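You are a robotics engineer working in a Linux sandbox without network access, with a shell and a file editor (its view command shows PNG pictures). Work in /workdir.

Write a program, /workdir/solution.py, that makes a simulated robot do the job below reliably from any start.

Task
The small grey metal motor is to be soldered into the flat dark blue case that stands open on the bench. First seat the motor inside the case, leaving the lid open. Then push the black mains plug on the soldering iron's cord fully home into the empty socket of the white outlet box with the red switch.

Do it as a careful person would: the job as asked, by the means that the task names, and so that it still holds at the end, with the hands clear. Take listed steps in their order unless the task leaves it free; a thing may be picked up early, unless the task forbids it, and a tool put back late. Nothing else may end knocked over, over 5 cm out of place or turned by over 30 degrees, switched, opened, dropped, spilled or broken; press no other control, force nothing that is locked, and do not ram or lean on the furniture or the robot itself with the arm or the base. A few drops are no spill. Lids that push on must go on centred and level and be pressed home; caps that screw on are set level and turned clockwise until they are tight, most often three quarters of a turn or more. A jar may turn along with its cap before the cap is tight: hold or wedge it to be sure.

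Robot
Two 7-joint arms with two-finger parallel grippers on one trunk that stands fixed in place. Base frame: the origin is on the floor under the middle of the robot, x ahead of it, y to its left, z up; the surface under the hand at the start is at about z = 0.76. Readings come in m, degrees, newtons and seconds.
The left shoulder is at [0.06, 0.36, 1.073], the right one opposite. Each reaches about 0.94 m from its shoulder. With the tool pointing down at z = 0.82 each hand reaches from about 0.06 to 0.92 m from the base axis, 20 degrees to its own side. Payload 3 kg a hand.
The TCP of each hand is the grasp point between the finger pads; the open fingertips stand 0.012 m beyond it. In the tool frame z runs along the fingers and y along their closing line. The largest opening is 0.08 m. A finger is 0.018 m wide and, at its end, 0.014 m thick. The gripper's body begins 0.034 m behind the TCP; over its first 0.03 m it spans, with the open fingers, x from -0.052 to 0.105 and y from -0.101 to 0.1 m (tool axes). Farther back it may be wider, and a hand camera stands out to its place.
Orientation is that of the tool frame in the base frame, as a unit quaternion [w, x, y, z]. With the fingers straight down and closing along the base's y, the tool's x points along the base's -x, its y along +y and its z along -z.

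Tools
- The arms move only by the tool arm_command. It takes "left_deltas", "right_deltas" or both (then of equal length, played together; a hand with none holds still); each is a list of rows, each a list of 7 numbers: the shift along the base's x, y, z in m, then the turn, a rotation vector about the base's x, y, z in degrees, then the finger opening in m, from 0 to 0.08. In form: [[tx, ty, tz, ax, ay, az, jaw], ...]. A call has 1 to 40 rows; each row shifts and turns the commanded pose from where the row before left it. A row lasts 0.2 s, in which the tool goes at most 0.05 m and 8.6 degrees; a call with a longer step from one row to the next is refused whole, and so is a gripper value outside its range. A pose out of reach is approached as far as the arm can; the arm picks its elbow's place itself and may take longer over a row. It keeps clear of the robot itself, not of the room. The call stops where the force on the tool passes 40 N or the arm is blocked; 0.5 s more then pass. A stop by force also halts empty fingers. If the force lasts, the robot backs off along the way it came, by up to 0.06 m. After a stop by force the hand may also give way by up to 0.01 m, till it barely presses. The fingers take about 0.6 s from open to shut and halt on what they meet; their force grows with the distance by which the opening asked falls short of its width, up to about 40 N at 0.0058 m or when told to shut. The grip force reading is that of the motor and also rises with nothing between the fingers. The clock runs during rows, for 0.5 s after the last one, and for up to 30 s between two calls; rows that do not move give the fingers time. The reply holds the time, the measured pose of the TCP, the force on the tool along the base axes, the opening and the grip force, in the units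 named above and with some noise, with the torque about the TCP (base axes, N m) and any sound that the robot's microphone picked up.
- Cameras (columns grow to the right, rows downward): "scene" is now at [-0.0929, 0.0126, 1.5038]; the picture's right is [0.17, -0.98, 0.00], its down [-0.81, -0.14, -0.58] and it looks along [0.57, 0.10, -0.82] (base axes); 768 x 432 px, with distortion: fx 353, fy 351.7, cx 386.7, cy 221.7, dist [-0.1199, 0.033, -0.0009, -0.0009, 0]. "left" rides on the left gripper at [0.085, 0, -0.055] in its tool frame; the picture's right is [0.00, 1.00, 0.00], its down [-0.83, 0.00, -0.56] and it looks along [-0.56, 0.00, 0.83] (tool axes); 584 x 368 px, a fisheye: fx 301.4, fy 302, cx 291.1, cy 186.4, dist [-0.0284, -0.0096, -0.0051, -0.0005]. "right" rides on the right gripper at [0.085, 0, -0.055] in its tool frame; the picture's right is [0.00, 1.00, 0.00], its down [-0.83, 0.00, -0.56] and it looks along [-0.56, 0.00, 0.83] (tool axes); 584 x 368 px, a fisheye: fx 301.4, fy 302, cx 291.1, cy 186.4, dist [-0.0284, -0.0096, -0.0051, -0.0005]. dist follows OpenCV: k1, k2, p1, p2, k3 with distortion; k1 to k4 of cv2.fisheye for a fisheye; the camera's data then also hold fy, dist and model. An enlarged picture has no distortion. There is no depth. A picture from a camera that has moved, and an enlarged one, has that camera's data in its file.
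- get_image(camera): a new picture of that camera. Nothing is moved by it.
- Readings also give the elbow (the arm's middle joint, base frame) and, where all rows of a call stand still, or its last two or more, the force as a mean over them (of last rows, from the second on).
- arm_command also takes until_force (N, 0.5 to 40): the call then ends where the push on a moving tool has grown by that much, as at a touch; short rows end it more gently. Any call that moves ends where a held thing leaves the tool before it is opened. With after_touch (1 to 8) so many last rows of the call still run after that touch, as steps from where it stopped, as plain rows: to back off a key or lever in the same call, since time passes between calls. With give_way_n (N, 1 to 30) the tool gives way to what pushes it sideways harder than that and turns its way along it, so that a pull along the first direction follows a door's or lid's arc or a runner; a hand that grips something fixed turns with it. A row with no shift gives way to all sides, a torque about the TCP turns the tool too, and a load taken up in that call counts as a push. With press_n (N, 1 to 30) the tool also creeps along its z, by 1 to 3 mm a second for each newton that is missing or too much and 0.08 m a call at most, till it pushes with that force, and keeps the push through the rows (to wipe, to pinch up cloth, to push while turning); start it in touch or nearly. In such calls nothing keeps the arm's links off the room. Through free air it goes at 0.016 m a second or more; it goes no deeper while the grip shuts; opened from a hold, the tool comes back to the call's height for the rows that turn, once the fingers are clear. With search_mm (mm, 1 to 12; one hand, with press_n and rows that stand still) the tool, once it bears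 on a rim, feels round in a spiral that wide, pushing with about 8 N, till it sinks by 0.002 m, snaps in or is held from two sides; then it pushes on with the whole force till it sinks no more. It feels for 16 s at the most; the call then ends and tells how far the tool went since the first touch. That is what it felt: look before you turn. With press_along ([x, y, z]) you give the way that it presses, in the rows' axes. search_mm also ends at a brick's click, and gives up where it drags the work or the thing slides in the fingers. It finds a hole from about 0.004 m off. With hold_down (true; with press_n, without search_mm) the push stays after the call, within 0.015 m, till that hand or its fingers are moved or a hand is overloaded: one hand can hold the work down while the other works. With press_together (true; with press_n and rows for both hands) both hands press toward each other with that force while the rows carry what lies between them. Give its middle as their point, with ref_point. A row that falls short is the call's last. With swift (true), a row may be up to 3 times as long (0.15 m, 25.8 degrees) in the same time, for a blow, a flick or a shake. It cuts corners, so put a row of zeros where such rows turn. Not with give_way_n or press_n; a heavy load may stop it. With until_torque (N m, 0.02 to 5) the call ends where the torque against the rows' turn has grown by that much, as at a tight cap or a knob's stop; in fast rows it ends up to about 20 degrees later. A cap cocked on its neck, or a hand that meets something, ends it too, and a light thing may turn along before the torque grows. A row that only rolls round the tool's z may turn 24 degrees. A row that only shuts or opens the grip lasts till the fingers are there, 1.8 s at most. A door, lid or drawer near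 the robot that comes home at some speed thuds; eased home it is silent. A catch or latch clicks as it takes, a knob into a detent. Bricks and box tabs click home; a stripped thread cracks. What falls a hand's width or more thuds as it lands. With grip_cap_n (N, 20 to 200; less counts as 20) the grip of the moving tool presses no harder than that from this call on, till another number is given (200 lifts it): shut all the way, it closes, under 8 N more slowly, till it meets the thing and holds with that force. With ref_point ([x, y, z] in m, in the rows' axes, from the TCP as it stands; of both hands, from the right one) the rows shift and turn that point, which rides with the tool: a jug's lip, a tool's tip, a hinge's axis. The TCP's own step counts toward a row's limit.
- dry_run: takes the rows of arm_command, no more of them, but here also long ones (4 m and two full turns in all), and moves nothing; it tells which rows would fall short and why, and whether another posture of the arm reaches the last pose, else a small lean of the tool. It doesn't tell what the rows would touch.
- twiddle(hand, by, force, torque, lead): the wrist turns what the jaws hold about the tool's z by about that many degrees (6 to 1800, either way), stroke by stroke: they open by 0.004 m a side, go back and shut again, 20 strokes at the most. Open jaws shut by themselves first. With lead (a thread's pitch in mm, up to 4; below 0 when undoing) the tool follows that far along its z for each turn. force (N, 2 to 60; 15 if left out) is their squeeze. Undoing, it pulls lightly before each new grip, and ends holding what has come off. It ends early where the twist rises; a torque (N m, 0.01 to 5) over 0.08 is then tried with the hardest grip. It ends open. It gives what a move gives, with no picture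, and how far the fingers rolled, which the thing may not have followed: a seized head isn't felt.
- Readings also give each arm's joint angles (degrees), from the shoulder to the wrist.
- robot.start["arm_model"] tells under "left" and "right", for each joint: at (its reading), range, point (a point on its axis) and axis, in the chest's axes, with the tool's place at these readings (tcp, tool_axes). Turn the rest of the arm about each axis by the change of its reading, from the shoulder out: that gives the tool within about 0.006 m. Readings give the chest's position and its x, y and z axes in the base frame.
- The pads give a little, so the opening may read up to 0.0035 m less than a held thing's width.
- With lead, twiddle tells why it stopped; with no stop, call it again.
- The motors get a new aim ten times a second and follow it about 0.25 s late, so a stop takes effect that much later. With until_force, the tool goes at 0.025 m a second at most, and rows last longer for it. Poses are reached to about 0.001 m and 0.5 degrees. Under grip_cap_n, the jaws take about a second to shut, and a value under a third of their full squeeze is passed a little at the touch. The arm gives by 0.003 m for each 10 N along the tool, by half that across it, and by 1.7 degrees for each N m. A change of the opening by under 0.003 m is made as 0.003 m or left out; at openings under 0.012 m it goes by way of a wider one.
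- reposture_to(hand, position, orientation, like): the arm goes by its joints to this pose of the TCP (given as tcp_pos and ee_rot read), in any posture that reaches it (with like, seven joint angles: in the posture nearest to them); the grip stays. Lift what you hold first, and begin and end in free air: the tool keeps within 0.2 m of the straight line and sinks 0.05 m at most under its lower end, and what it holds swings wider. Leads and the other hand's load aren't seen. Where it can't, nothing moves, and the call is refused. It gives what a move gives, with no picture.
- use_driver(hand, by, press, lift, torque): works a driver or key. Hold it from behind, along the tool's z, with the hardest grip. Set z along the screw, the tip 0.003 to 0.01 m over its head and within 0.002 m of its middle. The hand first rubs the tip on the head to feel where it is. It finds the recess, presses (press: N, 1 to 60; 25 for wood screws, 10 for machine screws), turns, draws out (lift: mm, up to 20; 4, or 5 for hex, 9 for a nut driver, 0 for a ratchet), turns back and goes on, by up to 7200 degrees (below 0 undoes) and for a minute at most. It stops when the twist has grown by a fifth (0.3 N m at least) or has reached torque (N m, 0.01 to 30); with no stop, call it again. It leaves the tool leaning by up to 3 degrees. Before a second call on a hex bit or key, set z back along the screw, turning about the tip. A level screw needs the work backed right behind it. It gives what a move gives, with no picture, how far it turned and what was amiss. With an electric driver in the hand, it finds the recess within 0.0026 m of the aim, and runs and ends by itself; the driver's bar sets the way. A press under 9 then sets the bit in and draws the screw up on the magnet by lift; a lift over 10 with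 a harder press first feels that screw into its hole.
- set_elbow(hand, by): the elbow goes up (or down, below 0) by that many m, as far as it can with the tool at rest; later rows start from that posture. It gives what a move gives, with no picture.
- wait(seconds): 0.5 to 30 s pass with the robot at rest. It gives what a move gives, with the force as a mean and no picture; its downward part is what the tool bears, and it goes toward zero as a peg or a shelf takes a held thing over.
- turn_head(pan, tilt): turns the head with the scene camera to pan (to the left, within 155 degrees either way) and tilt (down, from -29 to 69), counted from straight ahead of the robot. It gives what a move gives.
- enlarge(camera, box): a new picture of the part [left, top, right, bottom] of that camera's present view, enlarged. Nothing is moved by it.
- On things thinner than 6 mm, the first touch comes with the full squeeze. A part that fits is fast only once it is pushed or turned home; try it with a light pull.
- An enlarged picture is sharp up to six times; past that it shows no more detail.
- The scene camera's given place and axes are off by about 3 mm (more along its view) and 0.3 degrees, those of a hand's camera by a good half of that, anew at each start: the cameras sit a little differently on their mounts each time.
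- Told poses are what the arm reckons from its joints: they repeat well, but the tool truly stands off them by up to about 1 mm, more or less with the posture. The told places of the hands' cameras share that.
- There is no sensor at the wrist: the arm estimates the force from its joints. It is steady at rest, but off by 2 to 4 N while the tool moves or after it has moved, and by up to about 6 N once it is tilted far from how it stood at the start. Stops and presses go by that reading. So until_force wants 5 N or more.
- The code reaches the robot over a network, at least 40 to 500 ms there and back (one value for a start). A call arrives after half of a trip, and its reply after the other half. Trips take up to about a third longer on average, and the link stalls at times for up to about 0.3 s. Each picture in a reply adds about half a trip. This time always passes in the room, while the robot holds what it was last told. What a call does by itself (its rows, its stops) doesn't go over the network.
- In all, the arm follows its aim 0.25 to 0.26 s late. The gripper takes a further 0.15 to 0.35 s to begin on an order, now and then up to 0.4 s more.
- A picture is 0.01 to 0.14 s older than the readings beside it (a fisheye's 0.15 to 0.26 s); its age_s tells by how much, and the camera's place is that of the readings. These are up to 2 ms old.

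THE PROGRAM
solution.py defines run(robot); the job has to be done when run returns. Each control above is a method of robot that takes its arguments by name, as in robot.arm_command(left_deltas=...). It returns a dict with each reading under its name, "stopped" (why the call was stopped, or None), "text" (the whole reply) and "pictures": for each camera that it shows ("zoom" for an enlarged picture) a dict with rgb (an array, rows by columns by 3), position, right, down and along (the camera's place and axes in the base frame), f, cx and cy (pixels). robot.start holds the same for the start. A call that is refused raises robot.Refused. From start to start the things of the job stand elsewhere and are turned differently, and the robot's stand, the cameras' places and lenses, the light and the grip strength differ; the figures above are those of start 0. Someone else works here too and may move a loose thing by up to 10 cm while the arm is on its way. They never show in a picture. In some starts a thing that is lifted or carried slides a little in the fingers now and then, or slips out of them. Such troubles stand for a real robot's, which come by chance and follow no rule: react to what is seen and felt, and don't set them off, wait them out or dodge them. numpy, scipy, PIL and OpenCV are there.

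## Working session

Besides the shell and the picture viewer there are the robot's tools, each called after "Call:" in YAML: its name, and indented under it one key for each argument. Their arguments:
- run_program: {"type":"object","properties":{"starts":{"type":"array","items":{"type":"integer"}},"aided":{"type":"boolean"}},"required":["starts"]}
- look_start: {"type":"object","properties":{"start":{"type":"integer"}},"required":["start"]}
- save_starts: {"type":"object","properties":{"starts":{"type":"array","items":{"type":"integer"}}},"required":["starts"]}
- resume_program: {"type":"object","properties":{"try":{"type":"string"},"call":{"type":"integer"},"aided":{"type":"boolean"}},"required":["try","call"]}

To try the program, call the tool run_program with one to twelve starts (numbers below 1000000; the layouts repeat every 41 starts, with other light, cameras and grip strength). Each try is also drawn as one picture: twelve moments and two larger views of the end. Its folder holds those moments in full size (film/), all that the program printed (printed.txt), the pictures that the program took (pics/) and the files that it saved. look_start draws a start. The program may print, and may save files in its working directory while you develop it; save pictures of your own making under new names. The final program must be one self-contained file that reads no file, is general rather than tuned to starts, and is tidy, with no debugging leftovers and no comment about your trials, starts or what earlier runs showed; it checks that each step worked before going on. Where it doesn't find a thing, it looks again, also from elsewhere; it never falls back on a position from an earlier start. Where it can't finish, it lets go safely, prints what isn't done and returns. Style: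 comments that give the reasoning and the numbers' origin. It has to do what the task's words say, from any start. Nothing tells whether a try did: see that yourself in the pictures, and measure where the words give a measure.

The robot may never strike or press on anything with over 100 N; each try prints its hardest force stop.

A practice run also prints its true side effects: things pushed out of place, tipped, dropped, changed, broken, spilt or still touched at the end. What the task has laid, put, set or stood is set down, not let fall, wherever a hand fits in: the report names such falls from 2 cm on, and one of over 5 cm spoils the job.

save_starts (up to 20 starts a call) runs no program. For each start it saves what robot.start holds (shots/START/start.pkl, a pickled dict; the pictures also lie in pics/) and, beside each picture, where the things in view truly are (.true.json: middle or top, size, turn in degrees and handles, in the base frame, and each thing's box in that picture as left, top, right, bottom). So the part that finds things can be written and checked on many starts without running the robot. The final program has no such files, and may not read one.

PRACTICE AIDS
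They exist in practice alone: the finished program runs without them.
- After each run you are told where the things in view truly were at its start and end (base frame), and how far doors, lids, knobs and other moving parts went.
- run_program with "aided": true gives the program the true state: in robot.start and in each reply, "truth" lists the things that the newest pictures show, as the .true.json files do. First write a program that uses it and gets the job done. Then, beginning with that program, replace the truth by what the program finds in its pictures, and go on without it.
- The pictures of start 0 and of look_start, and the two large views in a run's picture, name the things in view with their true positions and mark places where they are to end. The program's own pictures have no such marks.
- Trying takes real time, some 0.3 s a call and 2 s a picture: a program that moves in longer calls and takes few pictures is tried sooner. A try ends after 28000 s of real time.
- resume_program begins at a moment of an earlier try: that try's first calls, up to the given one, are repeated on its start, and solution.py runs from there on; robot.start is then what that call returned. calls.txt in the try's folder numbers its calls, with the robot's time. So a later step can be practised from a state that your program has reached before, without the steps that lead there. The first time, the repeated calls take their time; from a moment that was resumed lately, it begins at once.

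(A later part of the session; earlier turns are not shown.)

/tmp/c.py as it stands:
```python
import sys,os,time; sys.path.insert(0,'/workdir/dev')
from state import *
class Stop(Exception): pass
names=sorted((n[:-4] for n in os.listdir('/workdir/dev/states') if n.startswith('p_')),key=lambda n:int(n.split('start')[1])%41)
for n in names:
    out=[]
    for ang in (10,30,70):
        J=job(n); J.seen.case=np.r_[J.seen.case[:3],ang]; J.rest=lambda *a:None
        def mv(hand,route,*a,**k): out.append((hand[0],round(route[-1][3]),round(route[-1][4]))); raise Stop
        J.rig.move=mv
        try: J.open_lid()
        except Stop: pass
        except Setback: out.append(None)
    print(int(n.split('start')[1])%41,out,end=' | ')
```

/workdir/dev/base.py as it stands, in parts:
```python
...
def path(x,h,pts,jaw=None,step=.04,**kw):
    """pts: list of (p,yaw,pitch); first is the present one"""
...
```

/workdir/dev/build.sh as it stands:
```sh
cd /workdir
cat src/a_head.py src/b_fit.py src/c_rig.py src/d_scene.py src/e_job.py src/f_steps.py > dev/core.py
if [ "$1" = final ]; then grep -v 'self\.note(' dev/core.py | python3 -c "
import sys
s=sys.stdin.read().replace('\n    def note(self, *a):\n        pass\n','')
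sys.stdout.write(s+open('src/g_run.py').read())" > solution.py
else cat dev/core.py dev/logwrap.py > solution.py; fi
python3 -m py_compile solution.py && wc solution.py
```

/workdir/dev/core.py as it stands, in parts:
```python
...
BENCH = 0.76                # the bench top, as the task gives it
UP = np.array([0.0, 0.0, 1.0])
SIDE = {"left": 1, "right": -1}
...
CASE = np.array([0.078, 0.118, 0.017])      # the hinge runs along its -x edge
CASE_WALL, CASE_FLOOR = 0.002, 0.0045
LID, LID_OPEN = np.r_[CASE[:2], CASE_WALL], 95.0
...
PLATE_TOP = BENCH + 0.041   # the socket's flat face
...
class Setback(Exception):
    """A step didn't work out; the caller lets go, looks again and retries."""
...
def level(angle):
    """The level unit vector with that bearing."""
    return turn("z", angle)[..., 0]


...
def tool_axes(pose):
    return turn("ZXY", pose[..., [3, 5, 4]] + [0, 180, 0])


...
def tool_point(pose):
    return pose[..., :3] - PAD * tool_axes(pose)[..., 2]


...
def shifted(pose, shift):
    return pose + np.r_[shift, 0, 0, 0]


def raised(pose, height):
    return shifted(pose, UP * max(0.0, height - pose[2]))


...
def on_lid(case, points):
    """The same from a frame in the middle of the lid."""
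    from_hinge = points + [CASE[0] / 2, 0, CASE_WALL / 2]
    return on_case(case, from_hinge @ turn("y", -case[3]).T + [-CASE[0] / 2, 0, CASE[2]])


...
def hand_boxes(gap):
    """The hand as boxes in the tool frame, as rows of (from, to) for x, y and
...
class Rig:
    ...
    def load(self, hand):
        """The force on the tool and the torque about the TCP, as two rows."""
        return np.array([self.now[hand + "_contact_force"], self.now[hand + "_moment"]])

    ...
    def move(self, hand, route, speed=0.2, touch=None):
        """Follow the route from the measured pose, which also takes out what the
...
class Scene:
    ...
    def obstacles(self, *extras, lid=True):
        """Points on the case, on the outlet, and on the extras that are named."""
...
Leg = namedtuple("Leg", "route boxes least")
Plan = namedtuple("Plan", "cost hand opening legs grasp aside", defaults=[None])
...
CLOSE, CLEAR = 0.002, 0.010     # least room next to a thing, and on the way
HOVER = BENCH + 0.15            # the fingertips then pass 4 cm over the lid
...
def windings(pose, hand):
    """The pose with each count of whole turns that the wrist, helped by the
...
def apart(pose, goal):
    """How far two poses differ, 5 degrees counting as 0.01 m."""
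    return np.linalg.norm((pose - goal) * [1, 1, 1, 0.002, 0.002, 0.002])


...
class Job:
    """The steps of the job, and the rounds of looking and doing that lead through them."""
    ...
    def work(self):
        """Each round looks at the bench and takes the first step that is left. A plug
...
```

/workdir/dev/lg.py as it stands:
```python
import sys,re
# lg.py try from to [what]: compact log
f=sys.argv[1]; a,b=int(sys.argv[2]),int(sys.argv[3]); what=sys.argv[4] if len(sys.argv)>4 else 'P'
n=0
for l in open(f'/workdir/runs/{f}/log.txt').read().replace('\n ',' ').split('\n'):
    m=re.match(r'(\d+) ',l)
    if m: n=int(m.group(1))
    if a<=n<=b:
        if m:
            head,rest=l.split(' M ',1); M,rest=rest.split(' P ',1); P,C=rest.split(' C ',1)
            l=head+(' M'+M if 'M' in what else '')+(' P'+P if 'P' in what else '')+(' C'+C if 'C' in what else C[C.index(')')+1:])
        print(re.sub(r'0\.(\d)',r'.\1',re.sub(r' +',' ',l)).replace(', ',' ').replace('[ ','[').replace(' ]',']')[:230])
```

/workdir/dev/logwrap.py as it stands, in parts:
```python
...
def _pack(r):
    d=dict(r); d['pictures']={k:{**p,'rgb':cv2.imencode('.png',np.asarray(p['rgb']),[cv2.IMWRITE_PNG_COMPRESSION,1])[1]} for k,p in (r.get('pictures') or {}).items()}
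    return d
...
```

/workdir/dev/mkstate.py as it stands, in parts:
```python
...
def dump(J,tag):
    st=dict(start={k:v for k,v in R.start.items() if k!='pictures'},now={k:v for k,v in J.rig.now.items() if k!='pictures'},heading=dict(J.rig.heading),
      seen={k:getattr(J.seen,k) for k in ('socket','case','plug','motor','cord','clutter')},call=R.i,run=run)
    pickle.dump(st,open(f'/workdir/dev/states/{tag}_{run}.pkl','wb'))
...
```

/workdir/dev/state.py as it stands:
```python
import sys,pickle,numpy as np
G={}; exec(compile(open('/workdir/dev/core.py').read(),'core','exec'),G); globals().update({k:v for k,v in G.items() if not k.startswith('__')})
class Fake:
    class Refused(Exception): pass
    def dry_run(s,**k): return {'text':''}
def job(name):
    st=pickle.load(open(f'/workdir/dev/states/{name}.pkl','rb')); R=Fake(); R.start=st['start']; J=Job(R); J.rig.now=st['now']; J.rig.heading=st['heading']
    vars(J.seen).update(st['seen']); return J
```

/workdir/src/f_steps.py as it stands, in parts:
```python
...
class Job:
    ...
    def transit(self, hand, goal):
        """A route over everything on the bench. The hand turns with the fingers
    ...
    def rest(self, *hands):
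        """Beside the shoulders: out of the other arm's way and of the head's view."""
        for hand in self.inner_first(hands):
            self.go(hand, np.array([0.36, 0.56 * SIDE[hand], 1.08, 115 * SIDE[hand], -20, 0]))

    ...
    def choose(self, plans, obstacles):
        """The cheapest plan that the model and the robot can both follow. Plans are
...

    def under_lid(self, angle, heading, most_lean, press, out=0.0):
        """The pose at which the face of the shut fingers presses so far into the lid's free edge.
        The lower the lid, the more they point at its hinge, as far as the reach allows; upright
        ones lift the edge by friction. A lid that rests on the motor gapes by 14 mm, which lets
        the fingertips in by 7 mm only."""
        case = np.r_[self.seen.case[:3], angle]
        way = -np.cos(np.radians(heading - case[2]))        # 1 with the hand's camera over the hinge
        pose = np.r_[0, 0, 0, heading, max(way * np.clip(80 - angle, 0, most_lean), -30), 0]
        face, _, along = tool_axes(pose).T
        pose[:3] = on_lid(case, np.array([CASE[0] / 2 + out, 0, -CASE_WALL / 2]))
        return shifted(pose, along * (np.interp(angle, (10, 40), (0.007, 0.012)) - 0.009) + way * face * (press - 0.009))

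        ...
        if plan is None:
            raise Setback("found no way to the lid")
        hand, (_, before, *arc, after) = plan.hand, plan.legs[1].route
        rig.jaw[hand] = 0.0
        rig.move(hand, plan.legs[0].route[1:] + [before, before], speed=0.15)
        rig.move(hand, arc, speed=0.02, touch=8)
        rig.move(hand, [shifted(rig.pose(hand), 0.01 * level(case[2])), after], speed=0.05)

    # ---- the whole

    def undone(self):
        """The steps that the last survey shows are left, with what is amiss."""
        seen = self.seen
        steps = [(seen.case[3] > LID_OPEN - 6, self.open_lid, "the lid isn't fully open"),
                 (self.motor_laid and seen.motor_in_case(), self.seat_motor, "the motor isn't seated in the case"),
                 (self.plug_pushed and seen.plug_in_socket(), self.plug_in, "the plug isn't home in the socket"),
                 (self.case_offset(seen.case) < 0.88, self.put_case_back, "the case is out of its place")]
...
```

```bash
cd /workdir; cat src/d_scene.py
```

```text
# --------------------------------------------------------------- the scene

# How the plug sits in the hand: its pins' tips in the tool frame, from the
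# pads, and the hand's pitch at which the pins point straight down.
Held = namedtuple("Held", "tips pitch")

# How far off a first guess may be, and how much of a thing's outline must show.
# A thing matches by 0.67 to 0.98, a dark tool by 0.5 and seldom by up to 0.66.
# The motor in the case is fainter, as it mirrors the blue.
SPREAD = {"case": np.array([0.03, 0.03, 20, 10]),
          "motor": np.array([0.01, 0.01, 0.01, 40, 0.01, 6]),
          "plug": np.array([0.01, 0.01, 0.01, 30, 12, 12])}
SURE_MATCH, GOOD_MATCH, FAIR_MATCH, FAINT_MATCH = 0.72, 0.62, 0.5, 0.3
# The ways to lie, as (roll, tilt): on the pins, leaning, on each face.
POSTURES = {"motor": [(0, 0), (0, 90)],
            "plug": [(0, 0), (0, -50), (0, 30), (0, -90), (90, 0), (-90, 0), (180, 0)]}


def grid(low, high, step, z):
    xs, ys = (np.arange(a, b, step) for a, b in zip(low, high))
    return np.stack(np.meshgrid(xs, ys, [z], indexing="ij"), -1)[:, :, 0]


def peaks(score, spots, count):
    tops = (score == ndimage.maximum_filter(score, 9)) & (score > 0)
    return spots[tops][np.argsort(-score[tops])[:count]]


def mat_tint(picture):
    """The mat's redness and blueness: it is the bright part of the bench."""
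    spots = grid((0.3, -0.3), (0.9, 0.3), 0.005, BENCH)
    colours = np.array([sample_image(picture, image, spots) for image in log_colours(picture["rgb"])])
    return np.median(colours[1:, colours[0] > np.nanpercentile(colours[0], 65)], axis=1).astype(np.float32)


def find_holes(shot, near, reach):
    """The socket (x, y, z, yaw) and the spacing that its two holes seem to have,
    or None. On a map of the plate they are round dark spots 5.4 mm wide."""
    cell = 0.00025
    spots = grid(near[:2] - reach, near[:2] + reach, cell, PLATE_TOP)
    light = np.nan_to_num(shot.at(shot.light, spots), nan=9)
    dark = ndimage.grey_closing(light, round(0.009 / cell) | 1) - light > 0.5
    _, _, boxes, middles = cv2.connectedComponentsWithStats(dark.astype(np.uint8))
    sides, filled = boxes[:, 2:4] * cell, boxes[:, 4] / boxes[:, 2:4].prod(1)
    holes = spots[0, 0, :2] + cell * middles[((sides > 0.0035) & (sides < 0.009)).all(1) & (filled > 0.6), ::-1]
    for a, b in itertools.permutations(holes, 2):
        if b[1] > a[1] and abs(np.linalg.norm(b - a) - PIN_SPACING) < 0.002:
            return np.r_[(a + b) / 2, PLATE_TOP, bearing(b - a) - 90], np.linalg.norm(b - a)
    return None


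class Scene:
    """What the cameras tell of the bench."""

    def __init__(self, rig):
        self.rig, self.tints, self.close_shots = rig, {}, {}
        self.expected = {}      # where the motor and the plug were last seen, put or lost
        self.released_at = {}   # where they were last put or lost, which is surer
        self.first_seen = {}
        self.doubted = []       # places where one of them seemed to be, to no avail
        self.case_doubted = np.full(2, np.inf)
        self.head = self.head_error = None
        self.socket = self.case = self.motor = self.plug = None
        self.cord = self.clutter = np.zeros((0, 3))

    # ---- taking pictures

    def shot(self, camera, picture, target):
        """The task puts a hand's camera some 2 mm off, and the head's 3 mm and
        0.3 degrees. That turn is taken out as soon as it is known."""
        if camera == "scene" and self.head_error is not None:
            picture = dict(picture, **{axis: self.head_error @ picture[axis] for axis in ("right", "down", "along")})
        if camera not in self.tints:
            self.tints[camera] = mat_tint(picture)
        poses = {hand: self.rig.pose(hand) for hand in SIDE}
        hands = [(tool_point(pose), tool_axes(pose), hand_boxes(self.rig.gap(hand))) for hand, pose in poses.items()]
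        return Shot(camera, picture, self.tints[camera], target, hands, 0.004 if camera == "scene" else 0.002)

    def look(self, camera, target):
        return self.shot(camera, self.rig.picture(camera), target)

    def enlarge(self, shot, target, radius):
        """What lies round the target, enlarged; the shot itself if it isn't in it."""
        size, middle = np.array(shot.light.shape[::-1]) - 1, project(shot.picture, target)
        if not ((middle > 0) & (middle < size)).all():
            return shot
        half = np.minimum(max(40, shot.picture["f"] * radius / np.linalg.norm(target - shot.eye)), size / 2)
        middle = np.clip(middle, half, size - half)
        box = np.r_[middle - half, middle + half].astype(int).tolist()
        return self.shot(shot.camera, self.rig.call("enlarge", camera=shot.camera, box=box)["pictures"]["zoom"], target)

    # ---- what is known to stand on the bench

    def at_outlet(self, place):
        """A point given from the middle of the socket's face, x away from the robot."""
        return self.socket[:3] + np.array(place) @ turn("z", self.socket[3]).T

    def in_case(self, points):
        return off_case(self.case, points) < 0

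    def floor(self, points):
        """The height of what lies under the points; at the socket, of the holes' ends."""
        off = np.abs(points[..., :2] - self.socket[:2]).max(-1)
        on_plate = PLATE_TOP - PIN_LENGTH * (off < 0.006)
        return np.where(off < PLATE_HALF, on_plate, BENCH + CASE_FLOOR * self.in_case(points))

    def blocks(self, thing):
        """What may hide a thing; the things are found in this order."""
        blocks = [block(self.at_outlet(OUTLET_MIDDLE), turn("z", self.socket[3]), OUTLET),
                  block(self.at_outlet(UP * -0.008), turn("z", self.socket[3]), np.array([0.08, 0.08, 0.01]))]
        if thing == "case":
            return blocks
        case, axes = self.case, turn("z", self.case[2])
        blocks.append(block(on_lid(case, np.zeros(3)), axes @ turn("y", -case[3]), LID))
        for outward in np.r_[np.eye(3)[:2], -np.eye(3)[:2]]:
            blocks.append(block(on_case(case, (outward + UP) * CASE / 2), axes, CASE * (outward == 0)))
        for name, size in (("plug", PLUG), ("motor", MOTOR)):
            if thing == name:
                break
            if (pose := getattr(self, name)) is not None:
                blocks.append(block(pose[:3], thing_axes(pose), size))
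        return blocks

    def obstacles(self, *extras, lid=True):
        """Points on the case, on the outlet, and on the extras that are named."""
        points = [wall_skin(self.case), self.at_outlet(box_skin(OUTLET, 0.01) + OUTLET_MIDDLE)]
        points += [lid_skin(self.case)] * lid
        for name in extras:
            thing = getattr(self, name)
            if name in ("cord", "clutter"):
                points.append(thing)
            elif thing is not None:
                points.append(thing[:3] + box_skin(PLUG if name == "plug" else MOTOR) @ thing_axes(thing).T)
        return np.concatenate(points)

    # ---- finding things

    def find_socket(self):
        """The switch is red with white round it; the holes lie next to it. The head
        looks at the far part of the bench, and to either side if need be."""
        spots = grid((0.5, -0.6), (1.15, 0.6), 0.003, PLATE_TOP)
        for pan in (0, -20, 20):
            self.rig.call("turn_head", pan=pan, tilt=46)
            whole = self.look("scene", np.array([0.85, 0, PLATE_TOP]))
            white = (np.abs(whole.cool - 0.27) < 0.15) & (whole.light > np.median(whole.light))
            red, white = (np.nan_to_num(whole.at(image * 1.0, spots)) for image in (whole.red > 0.5, white))
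            for switch in peaks(ndimage.gaussian_filter(red, 1.5) * ndimage.gaussian_filter(white, 6), spots, 4):
                found = find_holes(self.enlarge(whole, switch, 0.08), switch, SWITCH_OFFSET + 0.03)
                if found and abs(np.linalg.norm(found[0][:3] - switch) - SWITCH_OFFSET) < 0.015:
                    self.socket, self.head = found[0], whole.eye
                    return
        raise Setback("the outlet isn't to be seen")

    def align_head(self, shots):
        """The hands' cameras place the socket better than the head's, which tells
        how that one is turned."""
        found = [find_holes(self.enlarge(shot, self.socket[:3], 0.05), self.socket, 0.035) for shot in shots]
        if any(found):
            before, self.socket = self.socket, np.mean([holes[0] for holes in found if holes], axis=0)
            sights = unit(np.array([before, self.socket])[:, :3] - self.head)
            self.head_error = Rot.from_rotvec(np.cross(*sights)).as_matrix()

    def likely_places(self, thing, shots):
        """Where the shots agree on a blot of the thing's colour and size."""
        radius, height = {"case": (0.045, 0.012), "plug": (0.018, 0.026), "motor": (0.011, 0.012)}[thing]
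        spots = grid((0.2, -0.5), (self.socket[0] + 0.08, 0.5), 0.003, BENCH)
        spots[..., 2] = height + (BENCH if thing == "case" else self.floor(spots))
        total, views = np.zeros((2, *spots.shape[:2]))
        for shot in shots:
            values = shot.at((shot.cool > 0.5) * 1.0 if thing == "case" else shot.looks[thing], spots)
            seen = np.isfinite(values) & ~shot.hidden(spots, self.blocks(thing))
            total, views = total + np.where(seen, values, 0), views + seen
        inner, outer = (ndimage.gaussian_filter(total / (views + 0.5), share * radius / 0.003) for share in (0.55, 1.3))
        return peaks(inner - outer, spots, 2 if thing == "case" else 8)

    def starts(self, thing, place):
        """Poses to try at a place: each posture at rest there, turned all round."""
        if thing == "case":
            return [np.r_[place[:2], yaw, lid] for lid in (LID_OPEN, 50) for yaw in range(0, 360, 20)]
        poses = np.array([np.r_[place[:2], 0, yaw, posture]
                          for posture in POSTURES[thing] for yaw in range(0, 360, 45)])
        poses[:, 2] = self.floor(place) - np.concatenate(convex_parts(thing, poses), 1)[..., 2].min(1)
        return poses

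    def refit(self, thing, pose, shots, windows):
        floor = None if thing == "case" else self.floor(pose)
        return fit(thing, pose, SPREAD[thing], shots, self.blocks(thing), windows, floor)

    def best_fit(self, thing, starts, shots, windows):
        rough = sorted((self.refit(thing, start, shots, windows) for start in starts), key=Fit.worth)
        return max((self.refit(thing, found.pose, shots, FINE) for found in rough[-5:]), key=Fit.worth)

    def released(self, thing, place):
        self.expected[thing] = self.released_at[thing] = place[:3]

    def doubts(self, pose):
        return sum(spacing(pose, place) < 0.03 for place in self.doubted)

    def merit(self, thing, found):
        """Above 0 if enough of the outline is in view, and enough of that matches.
        More is asked of a single view, and the farther the place is from where the
        thing left the hand: a fall takes it 0.2 m at most."""
        needed = FAIR_MATCH if thing == "case" else GOOD_MATCH
        if thing in self.released_at:
            needed = FAIR_MATCH + min(0.33, 0.7 * spacing(found.pose, self.released_at[thing]))
        if found.views < 2:
            needed = max(needed, SURE_MATCH)
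        if thing == "motor" and self.in_case(found.pose):
            needed = FAINT_MATCH
        if thing != "case":
            needed += 0.05 * self.doubts(found.pose)
        return min(found.match - needed, 10 * (found.seen - 0.06))

    def guesses(self, thing, wide):
        """Places to look at, the most promising first."""
        if thing in self.expected:
            yield np.r_[self.expected[thing][:2], self.floor(self.expected[thing]) + 0.02]
        rough = [max((self.refit(thing, start, wide, COARSE) for start in self.starts(thing, place)[:3]), key=Fit.worth)
                 for place in self.likely_places(thing, wide)]
        for found in sorted(rough, key=lambda found: -self.merit(thing, found))[:4]:
            yield found.pose[:3]

    def find(self, thing, whole, wide):
        """The motor's or the plug's pose from enlarged shots of the guesses, or None."""
        best, pose = 0, None
        for guess in self.guesses(thing, wide):
            close = [self.enlarge(shot, guess, 0.06) for shot in whole]
            found = self.best_fit(thing, self.starts(thing, guess), close, COARSE)
            if self.merit(thing, found) > best:
                best, pose, self.close_shots[thing] = self.merit(thing, found), found.pose, close
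            if best > 0.15:
                break
        if pose is not None:
            self.expected[thing] = pose[:3]
            self.first_seen.setdefault(thing, pose[:3])
        return pose

    def survey(self, plug_wanted):
        """Place everything from the head's and both hands' cameras. Returns the
        name of a thing that is needed and wasn't found, or None."""
        self.close_shots = {}
        middle = np.array([self.socket[0] - 0.3, self.socket[1], BENCH])
        whole = [self.look(hand, middle) for hand in SIDE]
        if self.case is None and self.head_error is None:
            self.align_head(whole)
        whole.append(self.look("scene", middle))
        wide = [*whole[:2], self.enlarge(whole[2], middle, 0.33)]
        starts = [start for place in self.likely_places("case", wide) for start in self.starts("case", place)]
        found = starts and self.best_fit("case", starts, wide, BROAD + COARSE)
        if not found or self.merit("case", found) < 0:
            return "case"
        inside = "motor" not in self.expected or self.in_case(self.expected["motor"])
        self.case = found.pose
        self.plug = self.find("plug", whole, wide)
        if inside and self.case[3] < 70:
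            # The lid now covers the motor's place, so it is looked for once that is up again.
            self.motor = np.r_[on_case(self.case, UP * (CASE_FLOOR + MOTOR_RADIUS)), self.case[2], 0, 0]
            self.expected["motor"] = self.motor[:3]
        else:
            self.motor = self.find("motor", whole, wide)
        self.map_the_rest(wide)
        return "motor" if self.motor is None else "plug" if plug_wanted and self.plug is None else None

    def carve(self, cells, shots, marks, slack):
        """Which cells two shots see marked and none sees clear, give or take the
        slack. Where a known thing is in the line of sight, a shot has no say."""
        known = self.blocks("rest") + [block(on_case(self.case, np.zeros(3)), turn("z", self.case[2]), CASE)]
        widths = [round(2 * slack * shot.looseness / shot.pixel) | 1 for shot in shots]
        values = np.array([shot.at(ndimage.maximum_filter(marked * 1.0, width), cells)
                           for shot, marked, width in zip(shots, marks, widths)])
        taken = (values > 0.5).sum(0) >= 2
        values = np.where([shot.hidden(2 * cells[taken] - shot.eye, known) for shot in shots], np.nan, values[:, taken])
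        taken[taken] = ((values > 0.5).sum(0) >= 2) & ~(values <= 0.5).any(0)
        return taken

    def map_the_rest(self, shots):
        """Clutter is what isn't bench-coloured, stands on the bench and is 15 mm
        wide or more. The cord is what is dark and grey, and lies apart from that."""
        cells = np.stack([grid((0.3, -0.45), (self.socket[0] + 0.2, 0.45), 0.005, BENCH + z)
                          for z in np.arange(0.003, 0.13, 0.007)], 2)
        foreign = [(shot.cool > 0.24) | (np.abs(shot.red - 0.1) > 0.27) | (shot.shade > 0.9) for shot in shots]
        solid = self.carve(cells, shots, foreign, 0.5)
        solid = np.logical_and.accumulate(ndimage.binary_opening(solid, np.ones((3, 3, 1))), axis=2)
        self.clutter = cells[solid & ~ndimage.binary_erosion(solid) & (np.indices(solid.shape).sum(0) % 2 == 0)]
        low, grey = cells[:, :, :6], [(shot.looks["plug"] > 0.22) & (shot.shade > 0.35) for shot in shots]
        beside_clutter = ndimage.binary_dilation(solid[:, :, :1], np.ones((7, 7, 1)))
        self.cord = low[self.carve(low, shots, grey, 1.2) & ~beside_clutter]

    # ---- looking again

    def moved(self, thing, shot):
        """Whether a shot that has enough of the thing's place in view shows it gone
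        or shifted. The case is often seen only in part, and then fits more loosely."""
        known = getattr(self, thing)
        found = self.refit(thing, known, [shot], COARSE)
        before, after = np.concatenate(convex_parts(thing, np.array([known, found.pose])), 1)
        shift = np.linalg.norm(after - before, axis=1).mean()
        if thing == "case":
            return found.seen > 0.25 and (found.match < FAINT_MATCH or (found.match > SURE_MATCH and shift > 0.012))
        return found.seen > 0.04 and (found.match < FAINT_MATCH or shift > 0.008)

    def confirm(self, hand, thing=None):
        """Raise a setback if the hand's camera shows the thing or the case moved. A case
        that seemed moved before, but was found in the same place, isn't doubted again."""
        shot = self.look(hand, self.rig.pose(hand)[:3] - UP * 0.03)
        if thing and self.moved(thing, shot):
            raise Setback(f"the {thing} isn't where it was")
        if spacing(self.case, self.case_doubted) > 0.005 and self.moved("case", shot):
            self.case_doubted = self.case[:2]
            raise Setback("the case isn't where it was")

    def look_closely(self, hand, thing):
        """Add a close shot from the hand to those that the thing was placed by."""
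        known = getattr(self, thing)
        shot = self.enlarge(self.look(hand, known[:3]), known[:3], 0.05)
        found = self.refit(thing, known, [shot], COARSE)
        needed = FAINT_MATCH if self.in_case(known) else FAIR_MATCH
        if found.seen > 0.04 and (found.match < needed or spacing(found.pose, known) > 0.008):
            raise Setback(f"the {thing} isn't where it was")
        self.close_shots[thing].append(shot)
        starts = [known, known + [0, 0, 0, 180, 0, 0]] if thing == "motor" else [known]
        setattr(self, thing, self.best_fit(thing, starts, self.close_shots[thing], COARSE).pose)

    def plug_at_hand(self, hand, starts):
        """The plug's pose as this hand's camera sees it; the other hand's camera,
        from the side, adds the tilt."""
        middle = starts[0][:3]
        shots = [self.enlarge(self.look(camera, middle), middle, 0.05) for camera in (hand, other(hand))]
        shots[0].looseness, shots[1].looseness = 0.0001, 0.004
        spread, blocks = np.array([0.008, 0.003, 0.008, 2, 2, 15]), self.blocks("plug")
        found = max((fit("plug", start, spread, shots, blocks, COARSE + FINE) for start in starts), key=Fit.worth)
        if found.match < FAINT_MATCH:
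            raise Setback("the plug isn't to be seen at the fingers")
        return found.pose

    def held_plug(self, hand):
        """How the plug sits in the hand."""
        pose = self.rig.pose(hand)
        middle = pose[:3] + tool_axes(pose) @ [0.008, 0, 0.004]
        plug = self.plug_at_hand(hand, [np.r_[middle, pose[3], 0, tilt] for tilt in range(-20, 76, 10)])
        pins = thing_axes(plug) @ TIPS
        tilt = np.degrees(np.arctan2(pins @ level(pose[3]), -pins[2]))
        return Held(tool_axes(pose).T @ (plug[:3] + pins - pose[:3]), pose[4] - tilt)

    def place_socket(self, hand):
        """Place the socket anew, in depth too, by the camera that sees the plug in
        the fingers: that camera's own error then drops out. False if it can't."""
        shot = self.enlarge(self.look(hand, self.socket[:3]), self.socket[:3], 0.03)
        if holes := find_holes(shot, self.socket, 0.02):
            self.socket = np.r_[shot.eye + (holes[0][:3] - shot.eye) * PIN_SPACING / holes[1], holes[0][3]]
        return holes is not None

    def plug_standing(self, depth):
        return np.r_[self.at_outlet(-TIPS - UP * depth), self.socket[3], 0, 0]

    def plug_depth(self, hand):
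        """How deep the pins are in the socket."""
        starts = [self.plug_standing(depth) for depth in (0.005, 0.011, 0.017)]
        return self.plug_standing(0)[2] - self.plug_at_hand(hand, starts)[2]

    # ---- what follows from it

    def motor_in_case(self):
        """Lying on the floor, its middle is 15 mm over the bench; on the rim, 22 or more."""
        return self.in_case(self.motor) and self.motor[2] < BENCH + 0.0205

    def plug_by_motor(self):
        """Whether the plug lies within the wide hand's span of the motor."""
        return self.plug is not None and not self.plug_in_socket() and spacing(self.plug, self.motor) < 0.12

    def plug_toppled(self):
        """Whether it has rolled sideways by more than the 25 degrees that the wide hand can follow."""
        return abs(thing_axes(self.plug)[2, 1]) > np.sin(np.radians(25))

    def plug_in_socket(self):
        return self.plug is not None and np.abs(self.plug - self.plug_standing(PIN_LENGTH))[:3].max() < 0.007

    def along_cord(self):
        """The place 0.18 m along the cord from the plug, traced in steps of 2 cm;
        straight on where it doesn't show."""
        place, heading = self.plug[:2], bearing(-thing_axes(self.plug)[:, 0])
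        for _ in range(9):
            ahead = place + 0.03 * level(heading)[:2]
            near = self.cord[np.linalg.norm(self.cord[:, :2] - ahead, axis=1) < 0.025, :2]
            heading = bearing(np.r_[near, [ahead]].mean(0) - place)
            place = place + 0.02 * level(heading)[:2]
        return place

    def cord_bearing(self, pose):
        """The pose's bearing from the case, counted on along the cord. That comes from the
        left, and passes the case in front or behind; from behind it may come right round."""
        angle, offsets = bearing(pose[:2] - self.case[:2]), self.cord[:, :2] - self.case[:2]
        far, off_ahead = np.linalg.norm(offsets, axis=1), np.abs(bearing(offsets))
        if abs(angle) > 135:
            return angle % 360 - 360 * (((far < 0.12) & (off_ahead < 45)).sum() > 6)
        near = off_ahead[far < 0.17]
        return angle + 360 * (angle < 0 and (near > 150).sum() > max(8, (near < 30).sum()))
```

```bash
cd /workdir; cat > /tmp/e.py <<'E'
import sys; sys.path.insert(0,'/workdir/dev')
s=open('/workdir/src/f_steps.py').read()
a=s.index('    def under_lid('); b=s.index('    # ---- the whole')
new='''    def lid_route(self, heading, most_lean, y):
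        """The poses in which the face of the shut fingers takes the lid's free edge round,
        at y along that edge, from before it to past it. The lower the lid, the more they
        point at its hinge, as far as the reach allows; upright ones lift it by friction.
        A lid that rests on the motor gapes by 14 mm, which lets their tips in by 7 mm only."""
        case, route = self.seen.case, []
        way = -np.cos(np.radians(heading - case[2]))        # 1 with the hand's camera over the hinge
        angles = [case[3], *np.linspace(case[3], LID_OPEN, 7), LID_OPEN - 10]
        for angle, off in zip(angles, (0.018, 0.001, -0.002, -0.002, -0.002, -0.002, -0.001, 0, 0.04)):
            pose = np.r_[0, 0, 0, heading, max(way * np.clip(80 - angle, 0, most_lean), -30), 0]
            face, _, along = tool_axes(pose).T
            pose[:3] = on_lid(np.r_[case[:3], angle], np.array([CASE[0] / 2 + off, y, -CASE_WALL / 2]))
            route.append(shifted(pose, along * np.interp(angle, (10, 40), (-0.002, 0.003)) - way * face * 0.009))
        return route

    def open_lid(self):
        """The lid turns at the lightest touch, even the cord's. Shut fingers come in
        under its free edge and take it back along its arc; they may brush the rim."""
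        rig, case, plans = self.rig, self.seen.case, []
        self.rest(*SIDE)
        for hand, aside, lean, y in itertools.product(SIDE, (180, 0), (50, 35, 20, 10), (0, 0.042, -0.042)):
            for pose in windings(np.r_[0, 0, 0, case[2] + aside, 0, 0], hand):
                route = self.lid_route(pose[3], lean, y)
                there = self.transit(hand, raised(route[0], HOVER))
                legs = [Leg(there, hand_boxes(0), CLEAR), Leg([there[-1], *route], hand_boxes(0), -CLOSE)]
                cost = 0.3 * (aside == 0) - lean / 25 + 5 * abs(y) + apart(there[0], there[-1])
                plans.append(Plan(cost, hand, 0.0, legs, None))
        plan = self.choose(plans, self.seen.obstacles("plug", "clutter", lid=False))
        plan = plan or self.choose(plans, self.seen.obstacles("plug", lid=False))
        if plan is None:
            raise Setback("found no way to the lid")
        hand, (_, before, *arc, after) = plan.hand, plan.legs[1].route
        rig.jaw[hand] = 0.0
        rig.move(hand, plan.legs[0].route[1:] + [before, before], speed=0.15)
        rig.move(hand, arc, speed=0.02, touch=8)
        rig.move(hand, [shifted(rig.pose(hand), 0.01 * level(case[2])), after], speed=0.05)

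'''
open('/workdir/src/f_steps.py','w').write(s[:a]+new+s[b:])
E
python3 /tmp/e.py; bash dev/build.sh; awk 'length>120' src/*.py; time python3 /tmp/c.py
cat > /tmp/c3.py <<'E'
import sys,os,time; sys.path.insert(0,'/workdir/dev')
from state import *
J=job('p_032_start75'); J.seen.case=np.array([0,0,0,12.])
for h,l in ((180,20),(0,20),(180,50)):
  print(h,l)
  for p in J.lid_route(h,l,0):
    ax=tool_axes(p); tcp=tool_point(p)
    cs=[tcp+ax@np.array([x,0,.013])-UP*BENCH for x in (-.009,.009)]
    print((p[:3]-UP*BENCH).round(4),p[4].round(),[c[[0,2]].round(4) for c in cs])
print(on_lid(J.seen.case,np.array([CASE[0]/2,0,0]))-UP*BENCH)
E
python3 /tmp/c3.py
```

```text
  1894  12275 101405 solution.py
0 [('r', -273, 50), ('l', 87, 50), ('l', 87, 10)] | 1 [('l', 18, 50), ('l', 18, 50), ('l', 18, 10)] | 2 [('r', -5, -30), ('r', -5, -30), ('r', -185, 10)] | 4 [('r', -46, -30), ('r', -226, 50), ('r', -226, 10)] | 5 [('l', 279, 50), ('l', 279, 50), ('l', 279, 10)] | 6 [('l', 235, 50), ('l', 235, 50), ('r', -125, 10)] | 7 [('l', -65, 50), ('l', 295, 50), ('l', -65, 10)] | 9 [('l', 193, 10), ('l', 193, 20), ('l', 193, 10)] | 10 [('r', -263, 50), ('r', -263, 50), ('l', 97, 10)] | 11 [('l', 269, -30), ('l', 89, 50), ('l', 89, 10)] | 12 [('l', 247, 50), ('l', 247, 50), ('r', -113, 10)] | 13 [('l', 64, -30), ('l', 244, 50), ('r', -116, 10)] | 14 [('r', -128, -30), ('r', 52, 50), ('r', 52, 10)] | 15 [('r', -119, -30), ('r', 61, 50), ('r', 61, 10)] | 16 [('r', -52, -30), ('r', -232, 50), ('l', 128, 10)] | 17 [('r', -13, 50), ('r', -13, 50), ('r', -13, 10)] | 18 [('l', 3, 50), ('l', 3, 50), ('l', 3, 10)] | 19 [('r', -296, 50), ('r', -296, 50), ('r', 64, 10)] | 20 [('l', 264, 50), ('l', 264, 50), ('l', 264, 10)] | 21 [('l', 34, 50), ('l', 34, 50), ('l', 34, 10)] | 22 [('r', -124, -30), ('r',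 56, 50), ('r', 56, 10)] | 23 [('l', 66, -30), ('l', 246, 50), ('l', 246, 10)] | 24 [('l', 149, 20), ('l', 149, 35), ('l', 149, 10)] | 25 [('l', 62, 50), ('l', 62, 50), ('l', 62, 10)] | 26 [('l', 16, -30), ('l', 196, 50), ('r', -164, 10)] | 27 [('l', 47, 50), ('l', 47, 50), ('l', 47, 10)] | 28 [('l', 20, 50), ('r', -160, -30), ('r', 20, 10)] | 29 [('l', 259, 50), ('r', -101, 50), ('r', -101, 10)] | 34 [('l', 116, 20), ('l', 116, 20), ('l', 116, 10)] | 34 [('l', 116, 10), ('l', 116, 20), ('l', 116, 10)] | 34 [('l', 116, 20), ('l', 116, 20), ('l', 116, 10)] | 38 [('r', -41, -30), ('r', -41, -30), ('l', 139, 10)] | 180 20
[ 0.0639 -0.      0.0354] 20.0 [array([0.0693, 0.0239]), array([0.0524, 0.0301])]
[ 0.0473 -0.      0.0319] 20.0 [array([0.0527, 0.0204]), array([0.0358, 0.0265])]
[ 0.0376 -0.      0.0464] 20.0 [array([0.043 , 0.0349]), array([0.0261, 0.0411])]
[ 0.027  -0.      0.0597] 20.0 [array([0.0323, 0.0481]), array([0.0154, 0.0543])]
[ 0.0136 -0.      0.0722] 20.0 [array([0.019 , 0.0607]), array([0.0021, 0.0668])]
[-0.0016 -0.      0.0822] 13.0 [array([0.0052, 0.0715]), array([-0.0123,  0.0754])]
[-0.0182 -0.      0.0901] 0.0 [array([-0.0092,  0.0811]), array([-0.0272,  0.0811])]
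[-0.0368 -0.      0.0917] 0.0 [array([-0.0278,  0.0827]), array([-0.0458,  0.0827])]
[-0.0197 -0.      0.1316] 0.0 [array([-0.0107,  0.1226]), array([-0.0287,  0.1226])]
0 20
[ 0.0639 -0.      0.0354] -20.0 [array([0.0524, 0.0301]), array([0.0693, 0.0239])]
[ 0.0473 -0.      0.0319] -20.0 [array([0.0358, 0.0265]), array([0.0527, 0.0204])]
[ 0.0376 -0.      0.0464] -20.0 [array([0.0261, 0.0411]), array([0.043 , 0.0349])]
[ 0.027  -0.      0.0597] -20.0 [array([0.0154, 0.0543]), array([0.0323, 0.0481])]
[ 0.0136 -0.      0.0722] -20.0 [array([0.0021, 0.0668]), array([0.019 , 0.0607])]
[-0.0016 -0.      0.0822] -13.0 [array([-0.0123,  0.0754]), array([0.0052, 0.0715])]
[-0.0182 -0.      0.0901] 0.0 [array([-0.0272,  0.0811]), array([-0.0092,  0.0811])]
[-0.0368 -0.      0.0917] 0.0 [array([-0.0458,  0.0827]), array([-0.0278,  0.0827])]
[-0.0197 -0.      0.1316] 0.0 [array([-0.0287,  0.1226]), array([-0.0107,  0.1226])]
180 50
[ 0.062  -0.      0.0311] 50.0 [array([0.0609, 0.0185]), array([0.0493, 0.0322])]
[ 0.0453 -0.      0.0276] 50.0 [array([0.0442, 0.0149]), array([0.0327, 0.0287])]
[0.0347 0.     0.0428] 50.0 [array([0.0336, 0.0301]), array([0.022 , 0.0439])]
[0.0245 0.     0.0574] 40.0 [array([0.0255, 0.0448]), array([0.0118, 0.0564])]
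[ 0.0129 -0.      0.0714] 26.0 [array([0.017 , 0.0593]), array([0.0009, 0.0674])]
[-0.0016 -0.      0.0822] 13.0 [array([0.0052, 0.0715]), array([-0.0123,  0.0754])]
[-0.0182 -0.      0.0901] 0.0 [array([-0.0092,  0.0811]), array([-0.0272,  0.0811])]
[-0.0368 -0.      0.0917] 0.0 [array([-0.0278,  0.0827]), array([-0.0458,  0.0827])]
[-0.0197 -0.      0.1316] 0.0 [array([-0.0107,  0.1226]), array([-0.0287,  0.1226])]
[0.0370876  0.         0.03419526]
real	0m39.971s
user	0m40.114s
sys	0m0.048s
```

```bash
cd /workdir; python3 dev/lg.py 037_start75 108 122 | cut -c1-230; cat > dev/exp5.py <<'E'
def run(robot):
    st=pickle.load(open('/workdir/runs/%s/rec.pkl'%RUN,'rb'))[2]
    robot.start['arm_model']=st['arm_model']; robot.start.setdefault('truth',[])
    pickle.dump(('start',{},_pack(robot.start)),REC)
    J=Job(robot); J.rig.heading={'left':90,'right':-90}; J.motor_laid=True
    J.rig.aim={h:J.rig.pose(h) for h in SIDE}
    J.seen.socket=np.array([0.936,0.09,PLATE_TOP,0]); J.seen.head=np.array([-0.09,0,1.5])
    J.case_home=np.array([0.748,0.13,296,95])
    try: J.work()
    except Exception: print('CRASH',traceback.format_exc()[-600:])
E
(cat dev/core.py dev/logwrap.py; echo "RUN='037_start75'"; cat dev/exp5.py) > solution.py; cp dev/core.py dev/cores/038.py
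```

```text
108 218.9 l [.618 .1984 .8767] [-62. 14.8 .3] [.7 -1. -.5] .034 P([.619 .199 .864] 28.0 1) 95.0 
# choose left -3.87 .0 False [-62. 15.] aside None .1s
110 224.4 l [.5888 .2279 .8197] [-62. 15. -.1] [.7 .1 1.2] .034 P([.589 .229 .806] 28.0 1) 94.3 
111 226.8 l [.5891 .2275 .795] [-62. 14.8 -.1] [.9 -.6 -1.9] .034 P([.59 .228 .782] 28.0 1) 32.0 stopped in row 9 (left hand): the force 
112 227.8 l [.5882 .2274 .7948] [-62. 14.8 -.1] [.3 .2 -2.7] .0469 P([.593 .224 .781] 27.0 4) 12.2 
113 23.1 l [.5883 .2286 .9102] [-62. 14.8 -.1] [-.3 -.7 -1.] .0469 P([.593 .224 .781] 27.0 4) 12.2 
# set_down ended 2.2s
# plug_in ended 3.7s
115 236.6 l [.6567 .2984 1.0494] [89.8 -0. .2] [-.4 -1.5 -.8] .08 P([.593 .224 .781] 27.0 4) 12.2 
117 24.9 r [.6557 -.1205 1.05] [-9.1 -0. .2] [-.4 .8 -1.3] .08 P([.593 .224 .781] 27.0 4) 12.2 
# best_fit case at [.731 .138 292.277] match .98 seen 1.152 n3 err [1.9 -.8] yaw .3 lid 11.1/12.2 2.0s
# best_fit plug at [.595 .223 .791] match .87 seen .490 n3 err [2.0 -.8 .7] yaw .1 tilt -1,4/4 1.6s
# survey missing None socket [.9 -.9 .0] yaw -.1 | M [-41.6 -6.5 .9] yaw -149.7 tilt 0/165 | P [2.0 -.8 .7] yaw .1 tilt -1,4/4 | clutter 6463 cord 2081 4.5s
# survey ended 4.5s
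```

Call:
resume_program:
  try: "037_start75"
  call: 117
  aided: true

```text
start 75: the program ran to its end; ended at 682 s after 295 calls; force stops 0; side effects: none; picture: runs/038_start75/film.png
truly, at the start (base frame, m): small motor middle [0.475, 0.347, 0.77], turned -59.0 degrees; flat bit case middle [0.751, 0.132, 0.768], turned -64.0 degrees; soldering iron plug middle [0.644, 0.173, 0.781], turned 26.0 degrees; socket middle [0.935, 0.09, 0.79], turned -90.0 degrees; blue bottle cap middle [0.8, -0.245, 0.871], turned -90.0 degrees; white solvent dish middle [0.64, -0.24, 0.777], turned -90.0 degrees; steel parts dish middle [0.72, -0.13, 0.77], turned -90.0 degrees; large screwdriver middle [0.76, 0.385, 0.771], turned -15.0 degrees; alcohol bottle middle [0.8, -0.245, 0.818], turned -90.0 degrees; soldering iron cord middle [0.677, 0.321, 0.767]; spliced stiff wire middle [0.822, -0.144, 0.763], turned -82.0 degrees; wire nippers middle [0.758, 0.437, 0.767], turned 5.0 degrees; bit case lid middle [0.732, 0.171, 0.816], turned to 95.0 degrees (shut 0.0, open 95.0); nipper handle middle [0.766, 0.39, 0.778], turned to 29.8 degrees (shut 0.0, open 30.0); iron temperature wheel middle [0.674, 0.646, 0.778], turned to 25.0 degrees (shut -125.0, open 125.0); black meter lead middle [0.723, 0.581, 0.763]
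truly, at the end (base frame, m): small motor middle [0.79, 0.135, 0.775], turned 89.0 degrees; flat bit case middle [0.746, 0.131, 0.768], turned -64.0 degrees; soldering iron plug middle [0.935, 0.09, 0.804], turned -90.0 degrees; socket middle [0.935, 0.09, 0.79], turned -90.0 degrees; blue bottle cap middle [0.8, -0.245, 0.871], turned -90.0 degrees; bit case lid middle [0.727, 0.17, 0.816], turned to 94.7 degrees (shut 0.0, open 95.0); steel parts dish middle [0.72, -0.13, 0.77], turned -90.0 degrees; soldering iron cord middle [0.745, 0.263, 0.775]; large screwdriver middle [0.76, 0.385, 0.771], turned -15.0 degrees; white solvent dish middle [0.64, -0.24, 0.777], turned -90.0 degrees; alcohol bottle middle [0.8, -0.245, 0.818], turned -90.0 degrees; nipper handle middle [0.766, 0.39, 0.778], turned to 29.8 degrees (shut 0.0, open 30.0); small screwdriver middle [0.783, 0.342, 0.767], turned -18.0 degrees; spliced stiff wire middle [0.822, -0.144, 0.763], turned -82.0 degrees; wire nippers middle [0.758, 0.437, 0.767], turned 5.0 degrees; red test probe middle [0.82, 0.419, 0.77], turned -138.0 degrees
truly, parts that move: bit case lid turns from 0 (shut) to 95 (open) degrees: 95 at the start, 12.2 to 95 on the way, 94.7 at the end; nipper handle turns from 0 (shut) to 30 (open) degrees: 29.8 at the start, 29.8 to 29.8 on the way, 29.8 at the end; iron temperature wheel turns from -125 (shut) to 125 (open) degrees: 25 at the start, 25 to 25 on the way, 25 at the end; tweezer leaf turns from 0 (shut) to 3 (open) degrees: 3.2 at the start, 3.2 to 3.2 on the way, 3.2 at the end; bench outlet switch turns from -12 (shut) to 12 (open) degrees: -12 at the start, -12 to -12 on the way, -12 at the end; cells drawer slides from 0 (shut) to 105 (open) mm: 0 at the start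, 0 to 0 on the way, 0 at the end; capacitors drawer slides from 0 (shut) to 105 (open) mm: 0 at the start, 0 to 0 on the way, 0 at the end; sleeves drawer slides from 0 (shut) to 105 (open) mm: 0 at the start, 0 to 0 on the way, 0 at the end
Setback: the plug can't be brought to an angle that reaches the socket
Setback: stopped in row 4 (left hand): the held thing left the tool; the commanded pose is now the measured one
Setback: the plug can't be brought to an angle that reaches the socket
pushed 0.804 True; Done.
```

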